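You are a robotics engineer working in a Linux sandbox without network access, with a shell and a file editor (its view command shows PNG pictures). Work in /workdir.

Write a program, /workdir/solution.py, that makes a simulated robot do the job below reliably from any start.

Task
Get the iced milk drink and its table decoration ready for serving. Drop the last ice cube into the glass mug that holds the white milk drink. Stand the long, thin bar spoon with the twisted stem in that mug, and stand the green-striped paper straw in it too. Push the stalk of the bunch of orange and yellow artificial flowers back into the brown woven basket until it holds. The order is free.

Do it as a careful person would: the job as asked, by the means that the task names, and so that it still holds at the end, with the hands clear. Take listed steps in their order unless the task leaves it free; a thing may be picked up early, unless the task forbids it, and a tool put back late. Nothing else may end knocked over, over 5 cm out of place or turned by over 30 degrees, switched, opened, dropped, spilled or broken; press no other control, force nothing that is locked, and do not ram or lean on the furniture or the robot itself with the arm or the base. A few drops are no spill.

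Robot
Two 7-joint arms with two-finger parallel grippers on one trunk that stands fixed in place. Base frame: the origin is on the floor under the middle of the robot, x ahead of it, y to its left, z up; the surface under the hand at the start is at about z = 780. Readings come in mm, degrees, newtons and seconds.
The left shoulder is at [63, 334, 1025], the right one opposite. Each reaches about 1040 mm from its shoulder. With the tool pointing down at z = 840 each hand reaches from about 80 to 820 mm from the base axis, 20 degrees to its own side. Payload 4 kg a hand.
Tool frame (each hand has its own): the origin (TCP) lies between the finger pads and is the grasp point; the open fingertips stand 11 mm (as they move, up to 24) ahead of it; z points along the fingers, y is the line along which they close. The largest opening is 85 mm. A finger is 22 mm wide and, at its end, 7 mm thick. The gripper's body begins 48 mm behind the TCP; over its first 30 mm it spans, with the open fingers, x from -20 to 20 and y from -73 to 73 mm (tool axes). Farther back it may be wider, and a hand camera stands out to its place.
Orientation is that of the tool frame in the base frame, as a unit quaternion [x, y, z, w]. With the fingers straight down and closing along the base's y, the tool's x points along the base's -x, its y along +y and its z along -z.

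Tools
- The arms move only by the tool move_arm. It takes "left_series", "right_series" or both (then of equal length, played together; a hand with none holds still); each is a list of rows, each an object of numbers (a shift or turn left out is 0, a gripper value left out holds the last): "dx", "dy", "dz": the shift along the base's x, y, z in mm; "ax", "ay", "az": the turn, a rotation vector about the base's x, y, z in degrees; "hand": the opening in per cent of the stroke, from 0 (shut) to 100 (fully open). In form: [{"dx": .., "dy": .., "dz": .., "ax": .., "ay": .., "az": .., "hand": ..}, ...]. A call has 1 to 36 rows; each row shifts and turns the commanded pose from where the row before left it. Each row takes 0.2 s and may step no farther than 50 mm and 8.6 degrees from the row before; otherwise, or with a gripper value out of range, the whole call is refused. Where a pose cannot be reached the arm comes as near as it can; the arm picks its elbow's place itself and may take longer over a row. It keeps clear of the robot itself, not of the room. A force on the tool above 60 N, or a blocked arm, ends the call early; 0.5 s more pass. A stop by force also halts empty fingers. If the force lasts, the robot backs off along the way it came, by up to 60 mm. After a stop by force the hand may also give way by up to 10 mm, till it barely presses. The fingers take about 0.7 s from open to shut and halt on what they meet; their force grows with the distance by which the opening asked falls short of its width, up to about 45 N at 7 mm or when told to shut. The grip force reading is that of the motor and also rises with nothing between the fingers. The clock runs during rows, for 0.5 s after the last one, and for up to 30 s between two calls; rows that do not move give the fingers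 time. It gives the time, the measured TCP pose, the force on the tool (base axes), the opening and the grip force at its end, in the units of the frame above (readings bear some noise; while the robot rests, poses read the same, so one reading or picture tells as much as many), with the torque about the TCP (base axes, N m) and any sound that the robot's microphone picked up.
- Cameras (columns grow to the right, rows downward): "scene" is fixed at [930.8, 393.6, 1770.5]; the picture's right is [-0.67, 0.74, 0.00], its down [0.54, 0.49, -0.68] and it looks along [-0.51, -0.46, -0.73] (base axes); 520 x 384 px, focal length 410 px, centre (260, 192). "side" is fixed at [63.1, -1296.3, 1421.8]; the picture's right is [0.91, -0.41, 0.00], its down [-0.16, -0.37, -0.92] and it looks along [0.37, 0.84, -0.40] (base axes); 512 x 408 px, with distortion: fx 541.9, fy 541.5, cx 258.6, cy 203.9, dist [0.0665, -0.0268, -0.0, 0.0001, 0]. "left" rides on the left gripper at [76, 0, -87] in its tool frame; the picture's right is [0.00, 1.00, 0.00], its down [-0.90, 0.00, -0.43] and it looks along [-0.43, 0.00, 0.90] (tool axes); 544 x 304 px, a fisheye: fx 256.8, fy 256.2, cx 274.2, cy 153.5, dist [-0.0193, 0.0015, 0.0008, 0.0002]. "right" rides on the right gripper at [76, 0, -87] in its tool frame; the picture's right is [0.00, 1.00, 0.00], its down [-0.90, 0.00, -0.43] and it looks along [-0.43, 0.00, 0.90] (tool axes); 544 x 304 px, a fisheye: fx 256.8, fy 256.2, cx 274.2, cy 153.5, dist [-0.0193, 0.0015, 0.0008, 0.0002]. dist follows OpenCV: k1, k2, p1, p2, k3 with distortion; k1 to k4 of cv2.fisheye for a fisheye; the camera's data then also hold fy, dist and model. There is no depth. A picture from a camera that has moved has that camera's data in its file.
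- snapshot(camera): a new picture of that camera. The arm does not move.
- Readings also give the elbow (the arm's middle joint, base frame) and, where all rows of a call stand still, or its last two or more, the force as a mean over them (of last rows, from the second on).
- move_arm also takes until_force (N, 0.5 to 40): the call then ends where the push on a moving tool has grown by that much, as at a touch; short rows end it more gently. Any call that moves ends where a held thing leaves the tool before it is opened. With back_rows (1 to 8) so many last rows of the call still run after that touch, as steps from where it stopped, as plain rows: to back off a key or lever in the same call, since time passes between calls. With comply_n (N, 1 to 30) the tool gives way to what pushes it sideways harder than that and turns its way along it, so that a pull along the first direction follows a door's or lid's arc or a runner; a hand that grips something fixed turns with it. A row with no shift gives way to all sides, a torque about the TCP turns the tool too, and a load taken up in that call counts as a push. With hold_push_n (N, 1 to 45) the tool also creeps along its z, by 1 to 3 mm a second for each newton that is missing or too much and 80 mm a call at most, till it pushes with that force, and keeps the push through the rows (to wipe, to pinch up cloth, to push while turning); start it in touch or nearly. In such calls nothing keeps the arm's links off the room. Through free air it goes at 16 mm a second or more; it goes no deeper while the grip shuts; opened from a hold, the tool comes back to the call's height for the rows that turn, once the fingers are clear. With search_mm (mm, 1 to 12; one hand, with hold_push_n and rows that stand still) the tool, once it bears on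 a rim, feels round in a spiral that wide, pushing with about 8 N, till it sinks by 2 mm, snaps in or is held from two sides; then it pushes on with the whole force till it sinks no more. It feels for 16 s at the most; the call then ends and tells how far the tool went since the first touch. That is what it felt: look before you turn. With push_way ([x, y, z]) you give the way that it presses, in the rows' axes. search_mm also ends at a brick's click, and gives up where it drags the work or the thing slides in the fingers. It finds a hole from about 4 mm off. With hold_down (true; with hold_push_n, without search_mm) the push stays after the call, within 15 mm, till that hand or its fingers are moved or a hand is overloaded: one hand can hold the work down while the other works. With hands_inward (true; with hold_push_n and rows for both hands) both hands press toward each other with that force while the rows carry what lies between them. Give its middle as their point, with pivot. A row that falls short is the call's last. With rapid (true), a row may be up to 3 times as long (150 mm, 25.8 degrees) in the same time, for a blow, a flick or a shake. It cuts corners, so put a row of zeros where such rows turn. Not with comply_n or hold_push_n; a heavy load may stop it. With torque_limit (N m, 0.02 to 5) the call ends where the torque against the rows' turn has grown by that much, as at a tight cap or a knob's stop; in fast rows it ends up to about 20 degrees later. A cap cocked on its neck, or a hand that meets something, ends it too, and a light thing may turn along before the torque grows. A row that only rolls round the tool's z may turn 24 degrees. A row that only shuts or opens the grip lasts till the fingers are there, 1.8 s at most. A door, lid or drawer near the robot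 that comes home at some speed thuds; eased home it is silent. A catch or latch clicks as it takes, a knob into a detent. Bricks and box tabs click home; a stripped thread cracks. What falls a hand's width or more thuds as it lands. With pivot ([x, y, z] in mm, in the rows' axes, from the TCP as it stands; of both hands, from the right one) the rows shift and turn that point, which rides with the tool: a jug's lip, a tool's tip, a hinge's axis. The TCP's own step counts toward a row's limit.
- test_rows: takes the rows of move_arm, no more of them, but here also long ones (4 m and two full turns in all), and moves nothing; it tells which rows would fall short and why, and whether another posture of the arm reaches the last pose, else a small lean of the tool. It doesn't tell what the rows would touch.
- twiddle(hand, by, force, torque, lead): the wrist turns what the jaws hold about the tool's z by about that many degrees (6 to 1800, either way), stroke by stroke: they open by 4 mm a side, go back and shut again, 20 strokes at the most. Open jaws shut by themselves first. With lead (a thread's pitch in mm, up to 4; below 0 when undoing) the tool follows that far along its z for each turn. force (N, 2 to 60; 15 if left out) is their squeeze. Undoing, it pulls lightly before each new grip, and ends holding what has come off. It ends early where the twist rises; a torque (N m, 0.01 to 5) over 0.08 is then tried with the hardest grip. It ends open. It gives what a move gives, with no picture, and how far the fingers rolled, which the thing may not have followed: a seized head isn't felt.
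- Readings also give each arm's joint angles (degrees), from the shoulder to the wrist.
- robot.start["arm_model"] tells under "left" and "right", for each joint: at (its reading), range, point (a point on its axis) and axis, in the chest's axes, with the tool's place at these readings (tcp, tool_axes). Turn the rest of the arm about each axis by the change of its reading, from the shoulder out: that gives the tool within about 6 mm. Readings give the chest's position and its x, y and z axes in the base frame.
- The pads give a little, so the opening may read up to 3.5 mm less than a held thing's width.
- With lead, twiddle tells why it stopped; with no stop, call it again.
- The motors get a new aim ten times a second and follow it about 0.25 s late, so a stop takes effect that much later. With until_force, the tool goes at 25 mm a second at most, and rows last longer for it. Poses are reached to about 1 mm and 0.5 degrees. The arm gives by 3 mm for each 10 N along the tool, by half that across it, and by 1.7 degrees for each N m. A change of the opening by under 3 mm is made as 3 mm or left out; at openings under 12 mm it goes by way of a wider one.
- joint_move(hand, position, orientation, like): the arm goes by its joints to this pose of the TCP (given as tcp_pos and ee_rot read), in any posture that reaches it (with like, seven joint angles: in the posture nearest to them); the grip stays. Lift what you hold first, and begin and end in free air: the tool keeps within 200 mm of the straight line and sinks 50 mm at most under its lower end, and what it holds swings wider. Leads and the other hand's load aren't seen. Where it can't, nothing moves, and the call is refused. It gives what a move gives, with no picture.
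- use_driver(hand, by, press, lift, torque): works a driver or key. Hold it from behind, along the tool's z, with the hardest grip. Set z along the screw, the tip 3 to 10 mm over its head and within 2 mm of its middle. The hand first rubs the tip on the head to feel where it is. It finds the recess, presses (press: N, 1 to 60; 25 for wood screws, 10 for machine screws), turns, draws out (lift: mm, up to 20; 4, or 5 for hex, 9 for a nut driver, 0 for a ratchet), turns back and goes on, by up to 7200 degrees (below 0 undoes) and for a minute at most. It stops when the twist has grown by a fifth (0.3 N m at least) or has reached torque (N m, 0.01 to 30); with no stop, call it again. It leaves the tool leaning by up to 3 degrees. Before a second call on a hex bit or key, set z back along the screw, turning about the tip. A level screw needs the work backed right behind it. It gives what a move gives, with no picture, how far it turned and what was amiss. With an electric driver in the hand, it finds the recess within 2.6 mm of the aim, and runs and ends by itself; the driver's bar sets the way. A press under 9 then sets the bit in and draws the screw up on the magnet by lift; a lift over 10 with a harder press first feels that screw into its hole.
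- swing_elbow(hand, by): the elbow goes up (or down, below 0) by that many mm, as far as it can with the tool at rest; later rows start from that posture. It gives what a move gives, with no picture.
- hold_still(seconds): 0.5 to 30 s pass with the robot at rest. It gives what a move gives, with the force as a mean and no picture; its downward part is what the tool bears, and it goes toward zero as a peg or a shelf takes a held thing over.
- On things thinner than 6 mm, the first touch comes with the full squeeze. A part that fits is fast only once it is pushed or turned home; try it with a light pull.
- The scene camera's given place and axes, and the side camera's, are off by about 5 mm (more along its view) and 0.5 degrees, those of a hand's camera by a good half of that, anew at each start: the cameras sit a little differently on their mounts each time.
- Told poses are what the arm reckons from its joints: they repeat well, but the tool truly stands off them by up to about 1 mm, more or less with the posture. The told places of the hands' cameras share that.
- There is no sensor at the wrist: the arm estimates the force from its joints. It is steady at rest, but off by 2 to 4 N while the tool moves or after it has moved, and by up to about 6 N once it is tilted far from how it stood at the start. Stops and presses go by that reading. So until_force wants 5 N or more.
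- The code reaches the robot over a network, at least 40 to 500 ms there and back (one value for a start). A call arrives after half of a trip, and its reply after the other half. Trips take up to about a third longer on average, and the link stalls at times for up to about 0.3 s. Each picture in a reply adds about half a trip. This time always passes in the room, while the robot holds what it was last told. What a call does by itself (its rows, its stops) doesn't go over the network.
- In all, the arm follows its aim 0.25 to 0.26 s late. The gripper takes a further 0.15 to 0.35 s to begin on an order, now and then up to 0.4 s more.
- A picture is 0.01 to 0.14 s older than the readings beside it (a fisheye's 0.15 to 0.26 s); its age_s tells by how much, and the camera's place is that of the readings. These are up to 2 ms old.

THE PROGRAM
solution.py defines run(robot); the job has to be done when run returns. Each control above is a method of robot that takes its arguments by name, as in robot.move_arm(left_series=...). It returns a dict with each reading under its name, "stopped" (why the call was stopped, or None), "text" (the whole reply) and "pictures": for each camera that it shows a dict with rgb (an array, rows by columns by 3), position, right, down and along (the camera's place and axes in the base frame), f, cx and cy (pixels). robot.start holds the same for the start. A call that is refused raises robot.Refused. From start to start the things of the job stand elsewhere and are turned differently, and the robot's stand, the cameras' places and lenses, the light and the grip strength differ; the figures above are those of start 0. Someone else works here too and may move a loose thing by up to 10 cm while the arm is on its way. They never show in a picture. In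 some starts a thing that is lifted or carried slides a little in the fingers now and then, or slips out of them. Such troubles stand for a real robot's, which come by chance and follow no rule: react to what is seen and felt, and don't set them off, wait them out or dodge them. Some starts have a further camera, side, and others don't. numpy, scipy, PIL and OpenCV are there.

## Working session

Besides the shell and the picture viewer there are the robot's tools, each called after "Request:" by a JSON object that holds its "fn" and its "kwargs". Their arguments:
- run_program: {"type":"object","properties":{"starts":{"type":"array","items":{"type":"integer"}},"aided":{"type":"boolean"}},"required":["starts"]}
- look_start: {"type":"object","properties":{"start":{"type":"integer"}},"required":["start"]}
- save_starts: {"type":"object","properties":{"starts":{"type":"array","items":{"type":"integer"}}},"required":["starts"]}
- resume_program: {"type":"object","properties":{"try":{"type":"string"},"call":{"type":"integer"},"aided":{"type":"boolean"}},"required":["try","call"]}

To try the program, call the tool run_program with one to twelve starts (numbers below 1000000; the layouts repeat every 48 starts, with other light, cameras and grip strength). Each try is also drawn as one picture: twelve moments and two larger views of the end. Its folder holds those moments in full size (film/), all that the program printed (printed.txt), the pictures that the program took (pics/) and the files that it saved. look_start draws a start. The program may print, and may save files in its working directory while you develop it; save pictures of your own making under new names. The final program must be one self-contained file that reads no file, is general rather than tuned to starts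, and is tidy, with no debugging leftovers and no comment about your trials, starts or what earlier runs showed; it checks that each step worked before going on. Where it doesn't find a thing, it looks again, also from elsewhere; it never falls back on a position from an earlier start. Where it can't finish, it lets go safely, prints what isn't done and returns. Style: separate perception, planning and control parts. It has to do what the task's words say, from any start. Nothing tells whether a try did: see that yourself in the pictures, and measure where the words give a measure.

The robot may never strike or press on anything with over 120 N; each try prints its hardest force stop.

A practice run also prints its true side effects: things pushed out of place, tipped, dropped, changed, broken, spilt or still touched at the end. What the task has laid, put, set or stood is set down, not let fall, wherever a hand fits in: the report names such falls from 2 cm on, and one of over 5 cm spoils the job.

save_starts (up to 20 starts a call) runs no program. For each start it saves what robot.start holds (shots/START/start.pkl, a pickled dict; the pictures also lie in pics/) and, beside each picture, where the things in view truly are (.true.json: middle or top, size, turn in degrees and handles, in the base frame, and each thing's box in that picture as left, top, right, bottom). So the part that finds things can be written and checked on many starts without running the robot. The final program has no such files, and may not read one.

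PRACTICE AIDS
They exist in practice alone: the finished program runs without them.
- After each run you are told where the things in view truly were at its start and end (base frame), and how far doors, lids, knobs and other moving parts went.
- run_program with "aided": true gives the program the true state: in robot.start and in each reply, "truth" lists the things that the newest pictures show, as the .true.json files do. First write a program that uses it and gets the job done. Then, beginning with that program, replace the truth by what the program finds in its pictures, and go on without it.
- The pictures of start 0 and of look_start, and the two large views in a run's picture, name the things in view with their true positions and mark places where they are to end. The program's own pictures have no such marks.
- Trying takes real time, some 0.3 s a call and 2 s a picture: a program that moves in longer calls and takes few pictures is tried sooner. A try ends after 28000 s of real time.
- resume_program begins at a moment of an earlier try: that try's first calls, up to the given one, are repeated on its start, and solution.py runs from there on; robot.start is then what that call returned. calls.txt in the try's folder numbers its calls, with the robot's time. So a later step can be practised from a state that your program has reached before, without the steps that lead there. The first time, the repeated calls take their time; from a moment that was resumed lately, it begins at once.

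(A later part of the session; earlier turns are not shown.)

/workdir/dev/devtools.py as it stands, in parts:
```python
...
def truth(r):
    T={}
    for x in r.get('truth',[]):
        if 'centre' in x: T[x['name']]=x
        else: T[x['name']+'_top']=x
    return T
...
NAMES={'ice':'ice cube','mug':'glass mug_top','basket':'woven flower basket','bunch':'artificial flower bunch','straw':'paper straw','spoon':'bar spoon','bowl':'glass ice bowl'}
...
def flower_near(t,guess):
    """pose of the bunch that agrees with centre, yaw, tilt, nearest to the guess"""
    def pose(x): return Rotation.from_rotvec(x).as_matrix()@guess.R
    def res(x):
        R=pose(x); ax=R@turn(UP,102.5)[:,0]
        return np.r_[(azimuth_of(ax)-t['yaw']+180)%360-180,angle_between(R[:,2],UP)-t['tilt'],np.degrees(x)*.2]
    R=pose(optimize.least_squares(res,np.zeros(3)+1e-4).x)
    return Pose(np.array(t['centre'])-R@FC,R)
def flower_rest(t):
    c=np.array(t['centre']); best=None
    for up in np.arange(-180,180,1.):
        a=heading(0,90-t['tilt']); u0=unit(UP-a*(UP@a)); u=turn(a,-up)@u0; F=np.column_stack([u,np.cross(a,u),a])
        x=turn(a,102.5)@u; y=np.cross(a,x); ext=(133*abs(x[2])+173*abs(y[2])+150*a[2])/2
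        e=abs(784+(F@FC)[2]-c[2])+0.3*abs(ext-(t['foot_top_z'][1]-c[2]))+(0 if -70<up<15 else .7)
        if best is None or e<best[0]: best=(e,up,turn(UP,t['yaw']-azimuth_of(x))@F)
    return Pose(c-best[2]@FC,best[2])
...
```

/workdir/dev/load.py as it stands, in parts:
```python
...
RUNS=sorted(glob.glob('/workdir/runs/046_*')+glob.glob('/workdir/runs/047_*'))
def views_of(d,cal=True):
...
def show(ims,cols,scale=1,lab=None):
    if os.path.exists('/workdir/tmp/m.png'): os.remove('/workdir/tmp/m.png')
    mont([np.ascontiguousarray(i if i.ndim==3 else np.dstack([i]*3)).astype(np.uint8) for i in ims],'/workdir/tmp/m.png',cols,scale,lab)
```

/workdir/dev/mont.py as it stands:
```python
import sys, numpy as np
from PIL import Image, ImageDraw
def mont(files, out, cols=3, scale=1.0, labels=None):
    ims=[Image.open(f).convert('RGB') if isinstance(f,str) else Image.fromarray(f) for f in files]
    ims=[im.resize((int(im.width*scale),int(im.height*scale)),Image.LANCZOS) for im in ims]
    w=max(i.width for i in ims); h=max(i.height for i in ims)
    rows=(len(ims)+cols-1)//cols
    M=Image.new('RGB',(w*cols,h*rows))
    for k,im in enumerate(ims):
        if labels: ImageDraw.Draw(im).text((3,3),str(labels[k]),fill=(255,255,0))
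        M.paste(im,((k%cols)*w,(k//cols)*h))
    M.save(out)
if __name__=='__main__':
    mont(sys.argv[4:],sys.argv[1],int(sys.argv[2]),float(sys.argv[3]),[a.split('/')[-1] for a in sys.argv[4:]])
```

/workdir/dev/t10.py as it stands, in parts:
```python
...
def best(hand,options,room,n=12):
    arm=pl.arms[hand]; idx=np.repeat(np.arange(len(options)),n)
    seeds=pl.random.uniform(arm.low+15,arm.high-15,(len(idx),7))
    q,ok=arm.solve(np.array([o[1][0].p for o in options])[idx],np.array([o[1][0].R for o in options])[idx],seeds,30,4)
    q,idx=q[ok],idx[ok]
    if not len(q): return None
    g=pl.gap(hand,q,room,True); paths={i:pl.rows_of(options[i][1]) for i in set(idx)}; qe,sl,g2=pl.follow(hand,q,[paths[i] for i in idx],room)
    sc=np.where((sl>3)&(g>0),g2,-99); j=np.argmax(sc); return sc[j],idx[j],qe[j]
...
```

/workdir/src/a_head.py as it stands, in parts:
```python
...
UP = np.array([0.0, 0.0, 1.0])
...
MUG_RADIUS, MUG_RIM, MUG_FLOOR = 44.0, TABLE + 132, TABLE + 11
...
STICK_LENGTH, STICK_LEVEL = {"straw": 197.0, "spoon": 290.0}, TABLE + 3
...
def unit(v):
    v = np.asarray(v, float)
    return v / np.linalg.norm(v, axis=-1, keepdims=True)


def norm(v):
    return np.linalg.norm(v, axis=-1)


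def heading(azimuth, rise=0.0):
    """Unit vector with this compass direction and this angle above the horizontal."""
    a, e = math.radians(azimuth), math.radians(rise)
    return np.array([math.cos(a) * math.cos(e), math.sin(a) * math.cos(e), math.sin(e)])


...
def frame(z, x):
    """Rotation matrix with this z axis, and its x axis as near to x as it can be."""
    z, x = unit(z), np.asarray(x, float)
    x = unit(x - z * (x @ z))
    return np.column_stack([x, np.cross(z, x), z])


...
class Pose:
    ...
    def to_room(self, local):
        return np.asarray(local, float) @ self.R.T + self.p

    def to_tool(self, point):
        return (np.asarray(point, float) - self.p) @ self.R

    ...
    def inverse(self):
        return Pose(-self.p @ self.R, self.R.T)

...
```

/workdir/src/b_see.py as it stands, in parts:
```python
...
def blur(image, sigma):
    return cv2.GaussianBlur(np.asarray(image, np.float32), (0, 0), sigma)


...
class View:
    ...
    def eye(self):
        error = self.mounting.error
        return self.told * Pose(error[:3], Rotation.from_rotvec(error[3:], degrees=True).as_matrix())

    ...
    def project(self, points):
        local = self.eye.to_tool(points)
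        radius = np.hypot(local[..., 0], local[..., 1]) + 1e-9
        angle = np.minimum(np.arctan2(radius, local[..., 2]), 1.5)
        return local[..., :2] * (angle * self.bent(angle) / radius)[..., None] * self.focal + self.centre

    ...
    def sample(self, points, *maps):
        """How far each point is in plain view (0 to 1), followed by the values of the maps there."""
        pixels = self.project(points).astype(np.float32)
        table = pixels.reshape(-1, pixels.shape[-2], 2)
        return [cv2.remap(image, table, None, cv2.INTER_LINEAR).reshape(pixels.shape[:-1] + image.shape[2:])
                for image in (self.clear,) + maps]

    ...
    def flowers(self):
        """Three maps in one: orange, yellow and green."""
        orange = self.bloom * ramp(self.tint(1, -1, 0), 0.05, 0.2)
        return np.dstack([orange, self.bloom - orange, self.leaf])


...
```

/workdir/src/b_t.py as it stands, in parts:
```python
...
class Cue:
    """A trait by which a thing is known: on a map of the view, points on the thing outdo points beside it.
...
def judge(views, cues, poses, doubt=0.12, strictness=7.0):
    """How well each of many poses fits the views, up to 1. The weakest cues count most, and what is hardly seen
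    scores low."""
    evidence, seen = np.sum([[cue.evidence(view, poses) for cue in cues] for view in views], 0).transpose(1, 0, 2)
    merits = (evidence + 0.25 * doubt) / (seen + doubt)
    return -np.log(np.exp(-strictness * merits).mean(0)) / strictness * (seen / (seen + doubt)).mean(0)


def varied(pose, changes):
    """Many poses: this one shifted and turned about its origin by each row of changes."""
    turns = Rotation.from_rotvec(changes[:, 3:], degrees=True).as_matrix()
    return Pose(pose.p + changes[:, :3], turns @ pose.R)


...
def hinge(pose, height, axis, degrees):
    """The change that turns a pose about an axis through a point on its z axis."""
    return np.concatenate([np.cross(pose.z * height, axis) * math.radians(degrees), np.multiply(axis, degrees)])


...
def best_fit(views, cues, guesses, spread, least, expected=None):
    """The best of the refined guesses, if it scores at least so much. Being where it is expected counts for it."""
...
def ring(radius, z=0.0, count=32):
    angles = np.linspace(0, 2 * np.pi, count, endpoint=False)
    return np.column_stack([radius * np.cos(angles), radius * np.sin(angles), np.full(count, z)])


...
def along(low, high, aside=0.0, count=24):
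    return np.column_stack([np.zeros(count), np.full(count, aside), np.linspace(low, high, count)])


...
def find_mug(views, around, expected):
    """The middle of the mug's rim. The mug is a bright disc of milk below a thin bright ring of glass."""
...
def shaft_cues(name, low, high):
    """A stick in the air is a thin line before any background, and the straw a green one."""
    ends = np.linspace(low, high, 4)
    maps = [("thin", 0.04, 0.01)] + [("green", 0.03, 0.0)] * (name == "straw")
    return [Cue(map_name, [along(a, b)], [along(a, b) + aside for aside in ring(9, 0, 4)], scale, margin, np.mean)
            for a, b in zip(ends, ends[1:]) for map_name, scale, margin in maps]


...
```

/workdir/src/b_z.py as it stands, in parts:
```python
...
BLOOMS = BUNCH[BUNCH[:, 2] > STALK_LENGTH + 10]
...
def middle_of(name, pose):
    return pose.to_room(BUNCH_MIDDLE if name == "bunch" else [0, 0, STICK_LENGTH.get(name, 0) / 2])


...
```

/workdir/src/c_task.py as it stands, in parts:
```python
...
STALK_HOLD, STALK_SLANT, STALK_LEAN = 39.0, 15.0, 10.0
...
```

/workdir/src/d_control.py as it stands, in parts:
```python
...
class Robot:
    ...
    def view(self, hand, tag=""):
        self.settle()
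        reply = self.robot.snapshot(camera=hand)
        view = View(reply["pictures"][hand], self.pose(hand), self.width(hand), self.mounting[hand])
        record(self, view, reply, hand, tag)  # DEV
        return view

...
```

View /workdir/tmp/m.png

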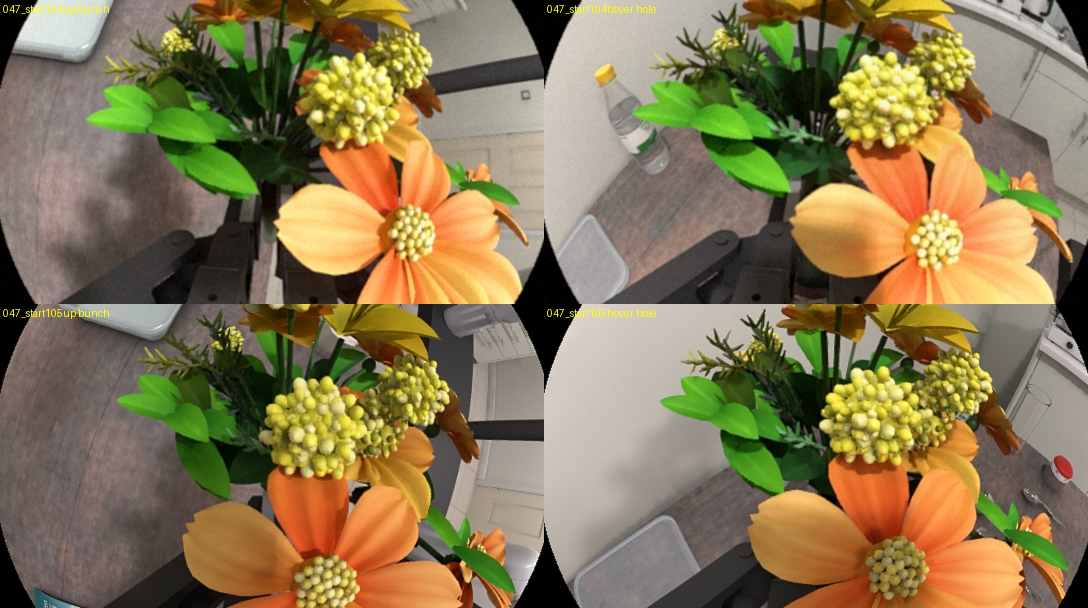

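```bash
cd /workdir && cat > tmp/t.py <<'E'
exec(open('/workdir/dev/load.py').read())
np.set_printoptions(precision=1,suppress=True,linewidth=200)
def detail(v): return (128+127*np.tanh((blur(v.light,1.0)-blur(v.light,8))/0.25)).astype(np.uint8)
def track(first,held,view):
    mask=(blur(first.flowers.sum(2),3)>0.75).astype(np.uint8)
    spots=cv2.goodFeaturesToTrack(detail(first),150,0.02,9,mask=mask)
    moved=cv2.calcOpticalFlowPyrLK(detail(first),detail(view),spots,None,winSize=(21,21),maxLevel=3)[0][:,0]
    pose=first.tool*held
    rays,centres=first.rays(spots[:,0]),pose.to_room(BLOOMS[:,:3])-first.eye.p
    ahead=rays@centres.T
    aside=np.sqrt(norm(centres)**2-ahead**2)-BLOOMS[:,3]
    w=np.exp(-np.maximum(aside,0)/2-ahead/10)
    points=pose.to_tool(first.eye.p+rays*np.average(ahead-BLOOMS[:,3]/2,1,w)[:,None])
    across=np.array([0,1.,0]); pads=STALK_HOLD
    spread=np.array([hinge(held,pads,across,5),hinge(held,pads,held.z,6),hinge(held,pads,np.cross(across,held.z),0.5),[*(held.z*1.5),0,0,0],[*(np.cross(across,held.z)*0.7),0,0,0]])
    def res(x): return (view.project((view.tool*varied(held,x[None]@spread)[0]).to_room(points))-moved)
    x=np.zeros(len(spread))
    for sc in (6,1.5):
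        x=optimize.least_squares(lambda x:np.r_[res(x).ravel(),x*2],x,loss='cauchy',f_scale=sc).x
    return (norm(res(x))<3).mean(),varied(held,x[None]@spread)[0],len(spots)
for d in RUNS+sorted(glob.glob('/workdir/runs/049_*')):
    V=views_of(d); ref=None; n=0
    for v in V:
        t=v.truth.get(NAMES['bunch'])
        if v.hand!='left' or not t: continue
        if v.tag=='shut bunch' or (v.tag=='at bunch' and '049' in d and ref is None): ref=v; held=v.tool.inverse()*flower_rest(t); continue
        if ref is not None and v.tag in('up bunch','held bunch','hover hole','slit 15') and v.opening<12:
            s,p,c=track(ref,held,v); tr=v.tool.inverse()*flower_near(t,v.tool*p)
            print(d[-12:],v.tag[:5],f'{s:.2f} n{c}','est',p.p-held.p,Rotation.from_matrix(p.R@held.R.T).as_rotvec(degrees=True),'true',tr.p-held.p,Rotation.from_matrix(tr.R@held.R.T).as_rotvec(degrees=True))
            n+=1
            if n>2: break
E
python tmp/t.py
```

```text
/046_start13 up bu 0.46 n150 est [-1.7 -0.1 -3.2] [ 1.3 -3.5 -0.2] true [-0.5 -0.1 -1.2] [ 1.1 -3.1 -0.1]
/046_start13 hover 0.33 n150 est [-0.9 -0.2 -2.2] [ 1. -3. -0.] true [-0.6  0.5 -1.1] [ 0.5 -2.8  0.1]
/046_start13 slit  0.35 n150 est [-1.1 -0.1 -2.7] [ 0.6 -3.3  0. ] true [-0.5  1.3 -0.8] [ 1.4 -2.7 -0.2]
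s/046_start2 up bu 0.95 n150 est [ 0.  -0.1  0.5] [0.2 0.2 0.1] true [-0.4  0.   0.8] [0.1 0.1 0.1]
s/046_start2 hover 0.91 n150 est [ 0.1 -0.4  1.3] [0.6 0.2 0.5] true [-0.3 -0.3 -0.2] [ 0.1 -0.9  0.8]
s/046_start2 slit  0.90 n150 est [ 0.1 -0.4  1.1] [0.6 0.3 0.4] true [ 0.1 -0.7 -1. ] [ 0.1 -0.8  0.7]
047_start100 up bu 0.89 n150 est [ 0.1 -0.1  0.3] [0.2 0.2 0.1] true [-0.5  0.4  0.7] [ 0.2  0.1 -0. ]
047_start100 hover 0.93 n150 est [-0.4 -0.2  0.1] [ 0.5 -0.   0.2] true [-0.7  0.3 -1.5] [ 0.4 -1.   0.2]
047_start100 slit  0.93 n150 est [-0.6 -0.1  0.3] [0.3 0.  0.1] true [ 0.5 -0.4  0.2] [-0.   0.   0.2]
047_start101 up bu 0.99 n150 est [ 0.5 -0.2  0.1] [ 0.1 -0.1  0.3] true [ 0.6  0.4 -0.5] [ 0.2 -0.1  0. ]
047_start101 hover 0.87 n150 est [-0.2 -0.2  0.7] [-0.3  0.1  0.3] true [-0.2  0.2  0.4] [0.4 0.2 0.1]
047_start101 slit  0.87 n150 est [-0.2 -0.4  0.4] [-0.1 -0.   0.6] true [ 0.9 -0.2  0. ] [-0.4  0.2  0.7]
047_start102 up bu 0.97 n150 est [-0.3  0.1 -0.2] [-0.2 -0.1 -0.2] true [-0.7 -0.2  0.6] [-0.1 -0.1 -0.2]
047_start102 hover 0.07 n150 est [-4.6  1.  -1.6] [ 2.7 -4.2 -2.2] true [-2.4  2.4 -5.1] [ 1.9 -9.9 -2.4]
047_start102 slit  0.05 n150 est [ -4.1   1.2 -10.4] [ 2.1 -5.5 -2.4] true [-2.3  4.2 -3.7] [ 1.8 -9.4 -3.6]
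047_start103 up bu 0.96 n150 est [ 0.  -0.2 -0.1] [0.  0.1 0.3] true [0.1 0.2 0.3] [0.1 0.  0. ]
047_start103 hover 0.89 n150 est [-0.5 -0.3 -0.1] [-0.5 -0.1  0.6] true [ 0.5 -0.  -0. ] [-0.2 -0.2  0.5]
047_start103 slit  0.88 n150 est [-0.3 -0.3 -0.1] [-0.5 -0.1  0.5] true [ 0.2 -0.5 -1. ] [-0.  -0.3  0.4]
047_start104 up bu 0.99 n150 est [ 0.2  0.  -0.1] [-0.1  0.1 -0. ] true [-0.6  0.9 -1.1] [-0.2 -0.5 -0.7]
047_start104 hover 0.38 n150 est [-0.2 -0.5  2. ] [-2.9  0.3  1.5] true [ 0.3 -0.6 -1.2] [-3.3 -0.8  1.7]
047_start104 slit  0.21 n150 est [ 1.  -0.8  5.6] [-3.4  1.4  2.1] true [-0.  -2.1 -0.2] [-5.7 -1.6  3.2]
047_start105 up bu 0.95 n150 est [-0.  -0.1  0.3] [ 0.1 -0.   0.1] true [-0.2 -0.2  0.2] [ 0.1 -0.   0. ]
047_start105 hover 0.21 n150 est [-0.3  0.8 -1. ] [ 3.2 -1.1 -2.1] true [-2.5  3.  -1.8] [ 3.1 -2.  -2.2]
047_start105 slit  0.17 n150 est [-0.3  0.9 -1.2] [ 3.2 -1.2 -2.3] true [-2.4  2.6 -1.9] [ 2.8 -1.7 -2.2]
047_start106 up bu 0.91 n150 est [-0.3 -0.   0.1] [-0.1 -0.   0.1] true [-0.5 -0.2  0.1] [-0.1 -0.   0. ]
047_start106 hover 0.91 n150 est [-0.3 -0.2 -0.2] [0.2 0.1 0.2] true [ 0.8 -0.9  0.1] [ 0.6 -0.4  0. ]
047_start106 slit  0.89 n150 est [ 0.  -0.2 -0.5] [0.2 0.  0.3] true [ 0.7 -0.7 -0.4] [ 0.5 -0.2  0.2]
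047_start107 up bu 0.95 n150 est [ 0.1 -0.1 -0.1] [0.2 0.1 0.1] true [ 0.4 -0.2 -0.5] [0.2 0.  0.1]
047_start107 hover 0.93 n150 est [ 0.7 -0.1  0.6] [0.2 0.1 0.1] true [-0.2 -0.2 -1. ] [ 0.6 -0.3 -0. ]
047_start107 slit  0.93 n150 est [ 0.3 -0.1  1.1] [0.3 0.1 0. ] true [-0.4  0.3 -0.3] [ 0.6 -0.3 -0.1]
047_start108 up bu 0.97 n150 est [-0.3 -0.3 -0.2] [ 0.  -0.2  0.4] true [-0.2 -0.6 -0.4] [ 0.1 -0.2  0.1]
047_start108 hover 0.88 n150 est [ 0.  -0.1 -0.5] [-0.7  0.1  0.3] true [-0.2 -0.4 -0.2] [-0.9  0.   0.4]
047_start108 slit  0.87 n150 est [-0.1 -0.1 -0.1] [-0.8  0.2  0.4] true [ 0.1 -0.2 -0.1] [-0.9  0.   0.4]
047_start109 up bu 0.93 n150 est [-0.1 -0.2  0. ] [ 0.2 -0.1  0.3] true [-0.3 -0.4  0.6] [ 0.1 -0.   0.3]
047_start109 hover 0.88 n150 est [ 0.3  0.  -1. ] [-0.4  0.1  0. ] true [-1.5  1.2 -0.1] [-0.3 -0.1  0. ]
047_start109 slit  0.85 n150 est [ 0.3  0.1 -0.7] [-0.5 -0.  -0.1] true [-1.3  1.4  0. ] [ 0.1 -0.1 -0.3]
047_start110 up bu 0.97 n150 est [ 0.3 -0.1 -0. ] [-0.1 -0.   0.2] true [ 0.6 -0.6 -0.2] [-0.1 -0.1  0.1]
047_start110 hover 0.93 n150 est [ 0.3 -0.1 -1.3] [ 0.2 -0.2  0.1] true [-0.9 -0.9 -1.4] [ 0.1 -0.9  0.2]
047_start110 slit  0.92 n150 est [-0.  -0.1 -1.2] [ 0.2 -0.2  0. ] true [-0.3 -0.3 -0.5] [ 0.1 -0.4  0.1]
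047_start111 up bu 0.95 n150 est [ 0.  -0.  -0.1] [0.  0.  0.1] true [ 0.5  0.2 -0.5] [ 0. -0.  0.]
047_start111 hover 0.91 n150 est [ 0.2 -0.1 -0.8] [ 0.  -0.1  0.2] true [-0.5 -0.7 -0.7] [ 0.3 -0.1  0.1]
047_start111 slit  0.93 n150 est [ 0.4 -0.  -1.1] [ 0.1 -0.   0. ] true [ 0.2  0.6 -0.7] [ 0.3 -0.1 -0.1]
049_start100 held  0.88 n150 est [ 0.3 -0.2 -0.2] [-0.9  0.1  0.5] true [-0.   0.7  0.3] [-0.8  0.1  0.1]
049_start100 hover 0.80 n150 est [-0.3 -0.6 -0.2] [-0.7 -0.1  1. ] true [ 1.1 -0.8  0.2] [-1.1 -0.   1.2]
049_start100 slit  0.80 n150 est [-0.2 -0.5 -0. ] [-0.8 -0.1  1. ] true [ 0.8 -0.7  0.5] [-1.1  0.   1.1]
049_start101 held  0.90 n150 est [1.6 0.2 0.3] [-0.9  0.3 -0.1] true [ 1.3 -0.8  0.9] [-0.8  0.4 -0.1]
049_start101 hover 0.75 n150 est [ 0.5 -0.1 -0. ] [-0.5 -0.3  0.3] true [ 1.  -0.9 -1.3] [ 0.6 -0.4 -0.1]
049_start101 slit  0.82 n150 est [ 0.4 -0.1  0.1] [-0.5 -0.2  0.3] true [ 0.6 -0.9 -1. ] [-0.1 -0.7  0.1]
049_start102 held  0.03 n150 est [-3.3 -0.5  3.9] [ 1.4 -1.2  0.4] true [-6.  -2.8 -9.9] [  0.5 -41.5  -1.3]
049_start102 hover 0.01 n150 est [ 3.   0.3 -0.4] [ 1.1  0.5 -0.8] true [  5.3 -18.9 -20.3] [ 54.7 -33.   22.1]
049_start102 slit  0.01 n150 est [3.2 0.9 4.3] [ 2.4  3.1 -2. ] true [  6.4 -19.8 -21.9] [ 54.1 -35.4  25.5]
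049_start103 held  0.95 n150 est [-0.  -0.3  0.1] [-0.3 -0.1  0.5] true [-0.7 -0.2  0.6] [-0.1  0.1  0. ]
049_start103 hover 0.81 n150 est [-0.6 -0.3  0.3] [ 0.  -0.2  0.5] true [-0.3 -1.  -0.5] [ 0.2 -0.7  0.4]
049_start103 slit  0.85 n150 est [-0.5 -0.3 -0.2] [ 0.3 -0.4  0.4] true [ 0.1 -1.  -1.2] [ 1.3 -0.9  0.1]
```

```bash
cd /workdir && python - <<'E'
s=open('tmp/t.py').read()
s=s.replace("""    pose=first.tool*held
""","""    back=cv2.calcOpticalFlowPyrLK(detail(view),detail(first),moved,None,winSize=(21,21),maxLevel=3)[0]
    good=norm(back-spots[:,0])<1.5; spots=spots[good]; moved=moved[good]
    tol=(1.5+0.15*norm(moved-spots[:,0]))[:,None]
    if good.sum()<5: return 0,held,0
    pose=first.tool*held
""").replace("-moved)\n","-moved)/tol\n").replace("for sc in (6,1.5)","for sc in (3,1)").replace("x*2]","x*2]").replace("(norm(res(x))<3).mean()","(norm(res(x))<1.5).sum()/150")
s=s.replace("for d in RUNS+","for d in [r for r in RUNS if r[-2:] in('13','02','04','05','t2','10')]+")
open('tmp/t.py','w').write(s)
E
python tmp/t.py
```

```text
/046_start13 up bu 0.55 n110 est [-1.1  0.  -2. ] [ 1.6 -2.9 -0.5] true [-0.6  0.1 -1.1] [ 1.  -3.  -0.2]
/046_start13 hover 0.37 n85 est [-0.8 -0.1 -1.9] [ 1.2 -2.9 -0.2] true [-0.6  0.6 -1. ] [ 0.5 -2.8 -0. ]
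/046_start13 slit  0.40 n91 est [-0.6 -0.  -2. ] [ 0.9 -2.9 -0.2] true [-0.6  1.4 -0.8] [ 1.4 -2.7 -0.3]
s/046_start2 up bu 0.94 n142 est [-0.  -0.1  0.5] [0.2 0.1 0.1] true [-0.4  0.   0.8] [0.1 0.1 0.1]
s/046_start2 hover 0.85 n138 est [ 0.1 -0.4  1.3] [0.6 0.2 0.5] true [-0.3 -0.3 -0.2] [ 0.1 -0.9  0.7]
s/046_start2 slit  0.87 n139 est [ 0.1 -0.4  1.1] [0.6 0.3 0.4] true [ 0.1 -0.7 -1. ] [ 0.  -0.8  0.6]
047_start102 up bu 0.95 n143 est [-0.3  0.1 -0.1] [-0.2 -0.1 -0.2] true [-0.7 -0.2  0.6] [-0.1 -0.1 -0.2]
047_start102 hover 0.06 n19 est [ 0.1  1.2 -0.2] [ 2.  -0.3 -2.3] true [-2.6  3.4 -4.8] [ 1.7 -9.7 -3.2]
047_start102 slit  0.03 n15 est [-0.4  0.8 -0.9] [-0.1 -1.4 -1.1] true [-2.6  7.8 -1.5] [ 1.  -7.8 -6.2]
047_start104 up bu 0.97 n147 est [ 0.2  0.  -0.1] [-0.   0.2 -0. ] true [-0.6  0.9 -1.1] [-0.2 -0.5 -0.7]
047_start104 hover 0.38 n91 est [ 0.5 -0.4  3.2] [-2.3  1.   1.2] true [ 0.3 -0.6 -1.2] [-3.3 -0.8  1.7]
047_start104 slit  0.26 n72 est [ 0.9 -0.5  5.3] [-1.7  1.3  1.2] true [-0.2 -1.5 -0.3] [-5.8 -1.6  2.7]
047_start105 up bu 0.91 n137 est [-0.1 -0.1  0.2] [ 0.1 -0.1  0.1] true [-0.2 -0.2  0.2] [ 0.1 -0.   0. ]
047_start105 hover 0.26 n92 est [ 0.7  1.  -0.5] [ 2.6 -0.3 -2.2] true [-2.6  3.5 -1.7] [ 3.  -2.  -2.5]
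047_start105 slit  0.20 n87 est [ 0.5  1.2 -0.7] [ 2.7 -0.6 -2.5] true [-2.5  3.2 -1.8] [ 2.6 -1.6 -2.6]
047_start110 up bu 0.95 n144 est [ 0.3 -0.1 -0. ] [-0.1 -0.   0.2] true [ 0.6 -0.6 -0.2] [-0.  -0.1  0.1]
047_start110 hover 0.91 n138 est [ 0.3 -0.1 -1.2] [ 0.2 -0.1  0.1] true [-0.9 -0.9 -1.4] [ 0.1 -0.8  0.1]
047_start110 slit  0.90 n137 est [ 0.1 -0.1 -1. ] [ 0.2 -0.1  0. ] true [-0.3 -0.3 -0.5] [ 0.1 -0.4  0.1]
049_start100 held  0.87 n140 est [ 0.3 -0.2 -0. ] [-0.8  0.1  0.5] true [-0.   0.7  0.3] [-0.7  0.1  0.1]
049_start100 hover 0.73 n129 est [-0.2 -0.6  0.1] [-0.6 -0.   1. ] true [ 1.1 -0.8  0.2] [-1.1 -0.   1.2]
049_start100 slit  0.73 n130 est [-0.2 -0.5  0.1] [-0.7 -0.   1. ] true [ 0.8 -0.8  0.5] [-1.   0.   1.1]
049_start101 held  0.88 n136 est [ 1.3  0.2 -0.1] [-1.   0.1 -0. ] true [ 1.3 -0.8  0.8] [-0.8  0.4 -0.1]
049_start101 hover 0.71 n120 est [ 0.3 -0.1 -0.2] [-0.5 -0.4  0.3] true [ 1.  -0.9 -1.3] [ 0.6 -0.4 -0.1]
049_start101 slit  0.75 n126 est [ 0.3 -0.1 -0. ] [-0.4 -0.2  0.2] true [ 0.5 -0.9 -1. ] [-0.1 -0.7  0.1]
049_start102 held  0.01 n7 est [-0.1  0.   0.3] [ 2.3  0.4 -0.6] true [ -6.   -2.7 -10. ] [  1.2 -41.5  -1.2]
049_start102 hover 0.02 n10 est [-0.2  0.1 -0.4] [ 1.  -0.6 -0.3] true [  5.3 -18.5 -20.5] [ 54.6 -33.3  21.9]
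049_start102 slit  0.01 n13 est [0.3 0.  1.2] [ 1.4  1.9 -0.4] true [  6.6 -20.2 -21.8] [ 54.  -35.3  25.8]
049_start103 held  0.91 n136 est [-0.1 -0.3  0. ] [-0.3 -0.1  0.5] true [-0.7 -0.3  0.6] [-0.1  0.1  0. ]
049_start103 hover 0.75 n121 est [-0.7 -0.3  0.1] [-0.  -0.3  0.5] true [-0.3 -1.  -0.5] [ 0.2 -0.7  0.4]
049_start103 slit  0.77 n125 est [-0.5 -0.3 -0.1] [ 0.3 -0.4  0.4] true [ 0.1 -1.  -1.2] [ 1.3 -0.9  0.1]
```

```bash
cd /workdir && cat > tmp/t2.py <<'E'
exec(open('/workdir/dev/load.py').read())
ims=[];lab=[]
for d in sorted(glob.glob('/workdir/runs/049_*')):
    V=views_of(d); n=0
    for v in V:
        if v.hand=='left' and v.tag in('held bunch','hover hole','slit 15') :
            c=((v.rgb[170:304,235:315]/255.)**0.7*255); c=cv2.resize(c,None,fx=3,fy=3,interpolation=cv2.INTER_CUBIC).clip(0,255).astype(np.uint8)
            u=v.project(v.tool.to_room([-37.7,0,29.1])); cv2.circle(c,(int((u[0]-235)*3+45),int((u[1]-170)*3)),3,(255,0,0),-1)
            ims.append(c); lab.append(d[-3:]+v.tag); n+=1
            if n>2: break
show(ims,6,0.8,lab)
E
python tmp/t2.py
```

```text
(no output)
```

View /workdir/tmp/m.png

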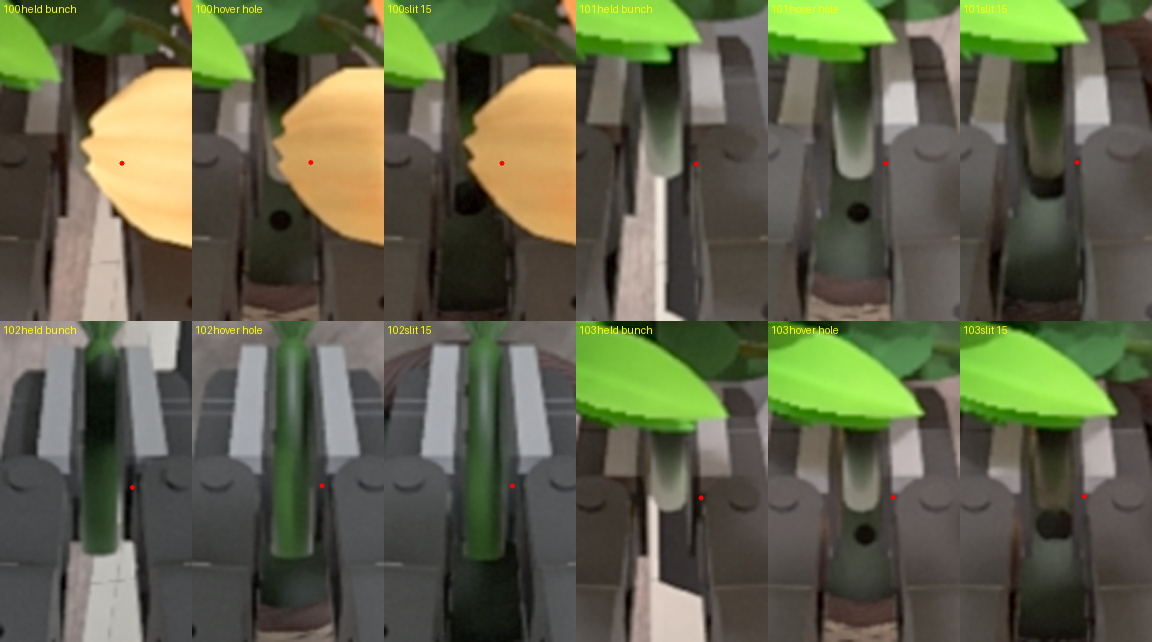

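```bash
cd /workdir && cat > tmp/t3.py <<'E'
exec(open('/workdir/dev/load.py').read())
def standing(name, views, mug):
    feet = np.vstack([ring(radius, MUG_FLOOR - MUG_RIM, radius) for radius in (29, 20, 10)])
    feet, rests = np.moveaxis(list(itertools.product(feet, ring(MUG_RADIUS - 6, 0, 120))), 1, 0)
    leans = norm((rests - feet)[:, :2]) > 25
    feet, z = feet[leans], unit(rests - feet)[leans]
    y = unit(np.cross(UP, z))
    poses = Pose(mug.p + feet, np.stack([np.cross(y, z), y, z], -1))
    L=STICK_LENGTH[name]
    cues = shaft_cues(name, 110, L - 12)
    cues += [Cue("dark", [along(68, 100)], [along(68, 100, a)], 0.1) for a in (-6,6)]
    if name=='spoon': cues += [Cue("green", [along(70, 190, 9)], [along(70+k, 190+k) for k in (0,4,8)], 0.02, -0.07)]
    scores = np.concatenate([judge(views, cues, poses[part]) for part in np.array_split(np.arange(len(feet)), 8)])
    spread = np.diag([1.5, 1.5, 0, 0.7, 0.7, 0])[[0, 1, 3, 4]]
    best_fit(views, cues, [poses[i] for i in np.argsort(-scores)[:3]], spread, 0.25)
    return best_fit.fits[0]
for d in sorted(glob.glob('/workdir/runs/049_*')):
    V=views_of(d)
    ks=[v.k+1 for v in V if v.tag in('release ice','bottom spoon','bottom straw')]
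    for k in ks:
        vs=V[k:k+2]; T={}; [T.update(v.truth) for v in vs]
        mug=find_mug(vs,None,None); out=[]
        for name in('spoon','straw'):
            s,p=standing(name,vs,mug); t=T.get(NAMES[name]); ins=t and t['centre'][2]>850
            out.append(f"{name} {'IN ' if ins else 'out'} {s:.2f} "+(str(np.round(middle_of(name,p)-t['centre'])) if ins else ''))
        print(d[-3:],V[k-1].tag,*out,sep=' | ')
E
time python tmp/t3.py
```

```text
100 | release ice | spoon out 0.08  | straw out 0.15 
100 | bottom spoon | spoon IN  0.41 [-1.  5.  2.] | straw out 0.28 
100 | bottom straw | spoon IN  0.32 [-4.  1.  9.] | straw IN  0.31 [-9.  5.  2.]
101 | release ice | spoon out 0.09  | straw out 0.08 
101 | bottom spoon | spoon IN  0.36 [-3. -1.  7.] | straw out 0.32 
102 | release ice | spoon out 0.14  | straw out 0.08 
102 | bottom spoon | spoon IN  0.44 [ 0. -0. -1.] | straw out 0.30 
102 | bottom straw | spoon IN  0.33 [-1. -1. -0.] | straw IN  0.60 [-13.  -7. -19.]
103 | release ice | spoon out 0.04  | straw out 0.03 
103 | bottom spoon | spoon IN  0.37 [-1.  2.  1.] | straw out 0.33 
103 | bottom straw | spoon IN  0.50 [-0.  0.  1.] | straw IN  0.33 [-2.  1. -3.]
real	0m37.590s
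user	0m37.554s
sys	0m0.206s
```

```bash
cd /workdir && cat > tmp/t4.py <<'E'
exec(open('/workdir/dev/load.py').read())
np.set_printoptions(precision=2,suppress=True,linewidth=200)
ims=[];lab=[]
for d in sorted(glob.glob('/workdir/runs/049_*')):
    V=views_of(d)
    for k in [v.k+1 for v in V if v.tag in('bottom straw',)]:
        vs=V[k:k+2]; T={}; [T.update(v.truth) for v in vs]
        for v in vs:
            im=v.rgb.copy()
            for name in('spoon','straw'):
                t=T[NAMES[name]]; best=None
                for s in (1,-1):
                    z=heading(t['yaw']+(0 if s>0 else 180),t['tilt']); foot=np.array(t['centre'])-z*STICK_LENGTH[name]/2
                    e=norm((foot+z*(912-foot[2])/z[2]*0.5-np.array(T['glass mug_top']['top']))[:2])
                    if best is None or e<best[0]: best=(e,foot,z)
                _,foot,z=best; P=Pose(foot,frame(z,UP))
                g=cv2.dilate(v.green,np.ones((5,5)))
                for a,b in((68,100),(110,185)):
                    seen,val=v.sample(P.to_room(along(a,b))[None],g); _,off=v.sample(P.to_room(along(a,b,12))[None],g)
                    print(d[-3:],v.k,name,a,'seen %.1f'%seen.mean(),np.percentile(val,[20,50,80]),'off',np.median(off).round(2))
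            ims.append(cv2.resize(v.rgb[30:280,150:400],None,fx=1.4,fy=1.4)); lab.append(d[-3:])
show(ims,3,1,lab)
E
time python tmp/t4.py
```

```text
100 110 spoon 68 seen 1.0 [0.1  0.13 0.13] off 0.12
100 110 spoon 110 seen 1.0 [0.04 0.05 0.13] off 0.03
100 110 straw 68 seen 1.0 [0.12 0.12 0.13] off 0.06
100 110 straw 110 seen 1.0 [0.14 0.15 0.17] off 0.04
100 111 spoon 68 seen 1.0 [0.04 0.04 0.04] off 0.12
100 111 spoon 110 seen 1.0 [0.04 0.13 0.14] off 0.02
100 111 straw 68 seen 1.0 [0.12 0.12 0.12] off 0.05
100 111 straw 110 seen 1.0 [0.13 0.14 0.14] off 0.02
102 133 spoon 68 seen 1.0 [0.04 0.05 0.06] off 0.04
102 133 spoon 110 seen 1.0 [0.03 0.04 0.04] off -0.0
102 133 straw 68 seen 1.0 [0.14 0.15 0.15] off 0.02
102 133 straw 110 seen 1.0 [0.18 0.18 0.19] off -0.01
102 134 spoon 68 seen 1.0 [0.04 0.04 0.05] off 0.03
102 134 spoon 110 seen 1.0 [0.02 0.03 0.05] off 0.03
102 134 straw 68 seen 1.0 [0.12 0.12 0.12] off 0.03
102 134 straw 110 seen 1.0 [0.13 0.14 0.14] off 0.01
103 154 spoon 68 seen 1.0 [0.04 0.04 0.04] off 0.05
103 154 spoon 110 seen 1.0 [0.03 0.03 0.04] off 0.06
103 154 straw 68 seen 1.0 [0.12 0.12 0.12] off 0.03
103 154 straw 110 seen 1.0 [0.15 0.16 0.17] off 0.02
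103 155 spoon 68 seen 1.0 [0.04 0.05 0.06] off 0.05
103 155 spoon 110 seen 1.0 [0.02 0.03 0.04] off 0.01
103 155 straw 68 seen 1.0 [0.12 0.12 0.13] off 0.06
103 155 straw 110 seen 1.0 [0.12 0.14 0.15] off 0.03
real	0m1.077s
user	0m1.122s
sys	0m0.156s
```

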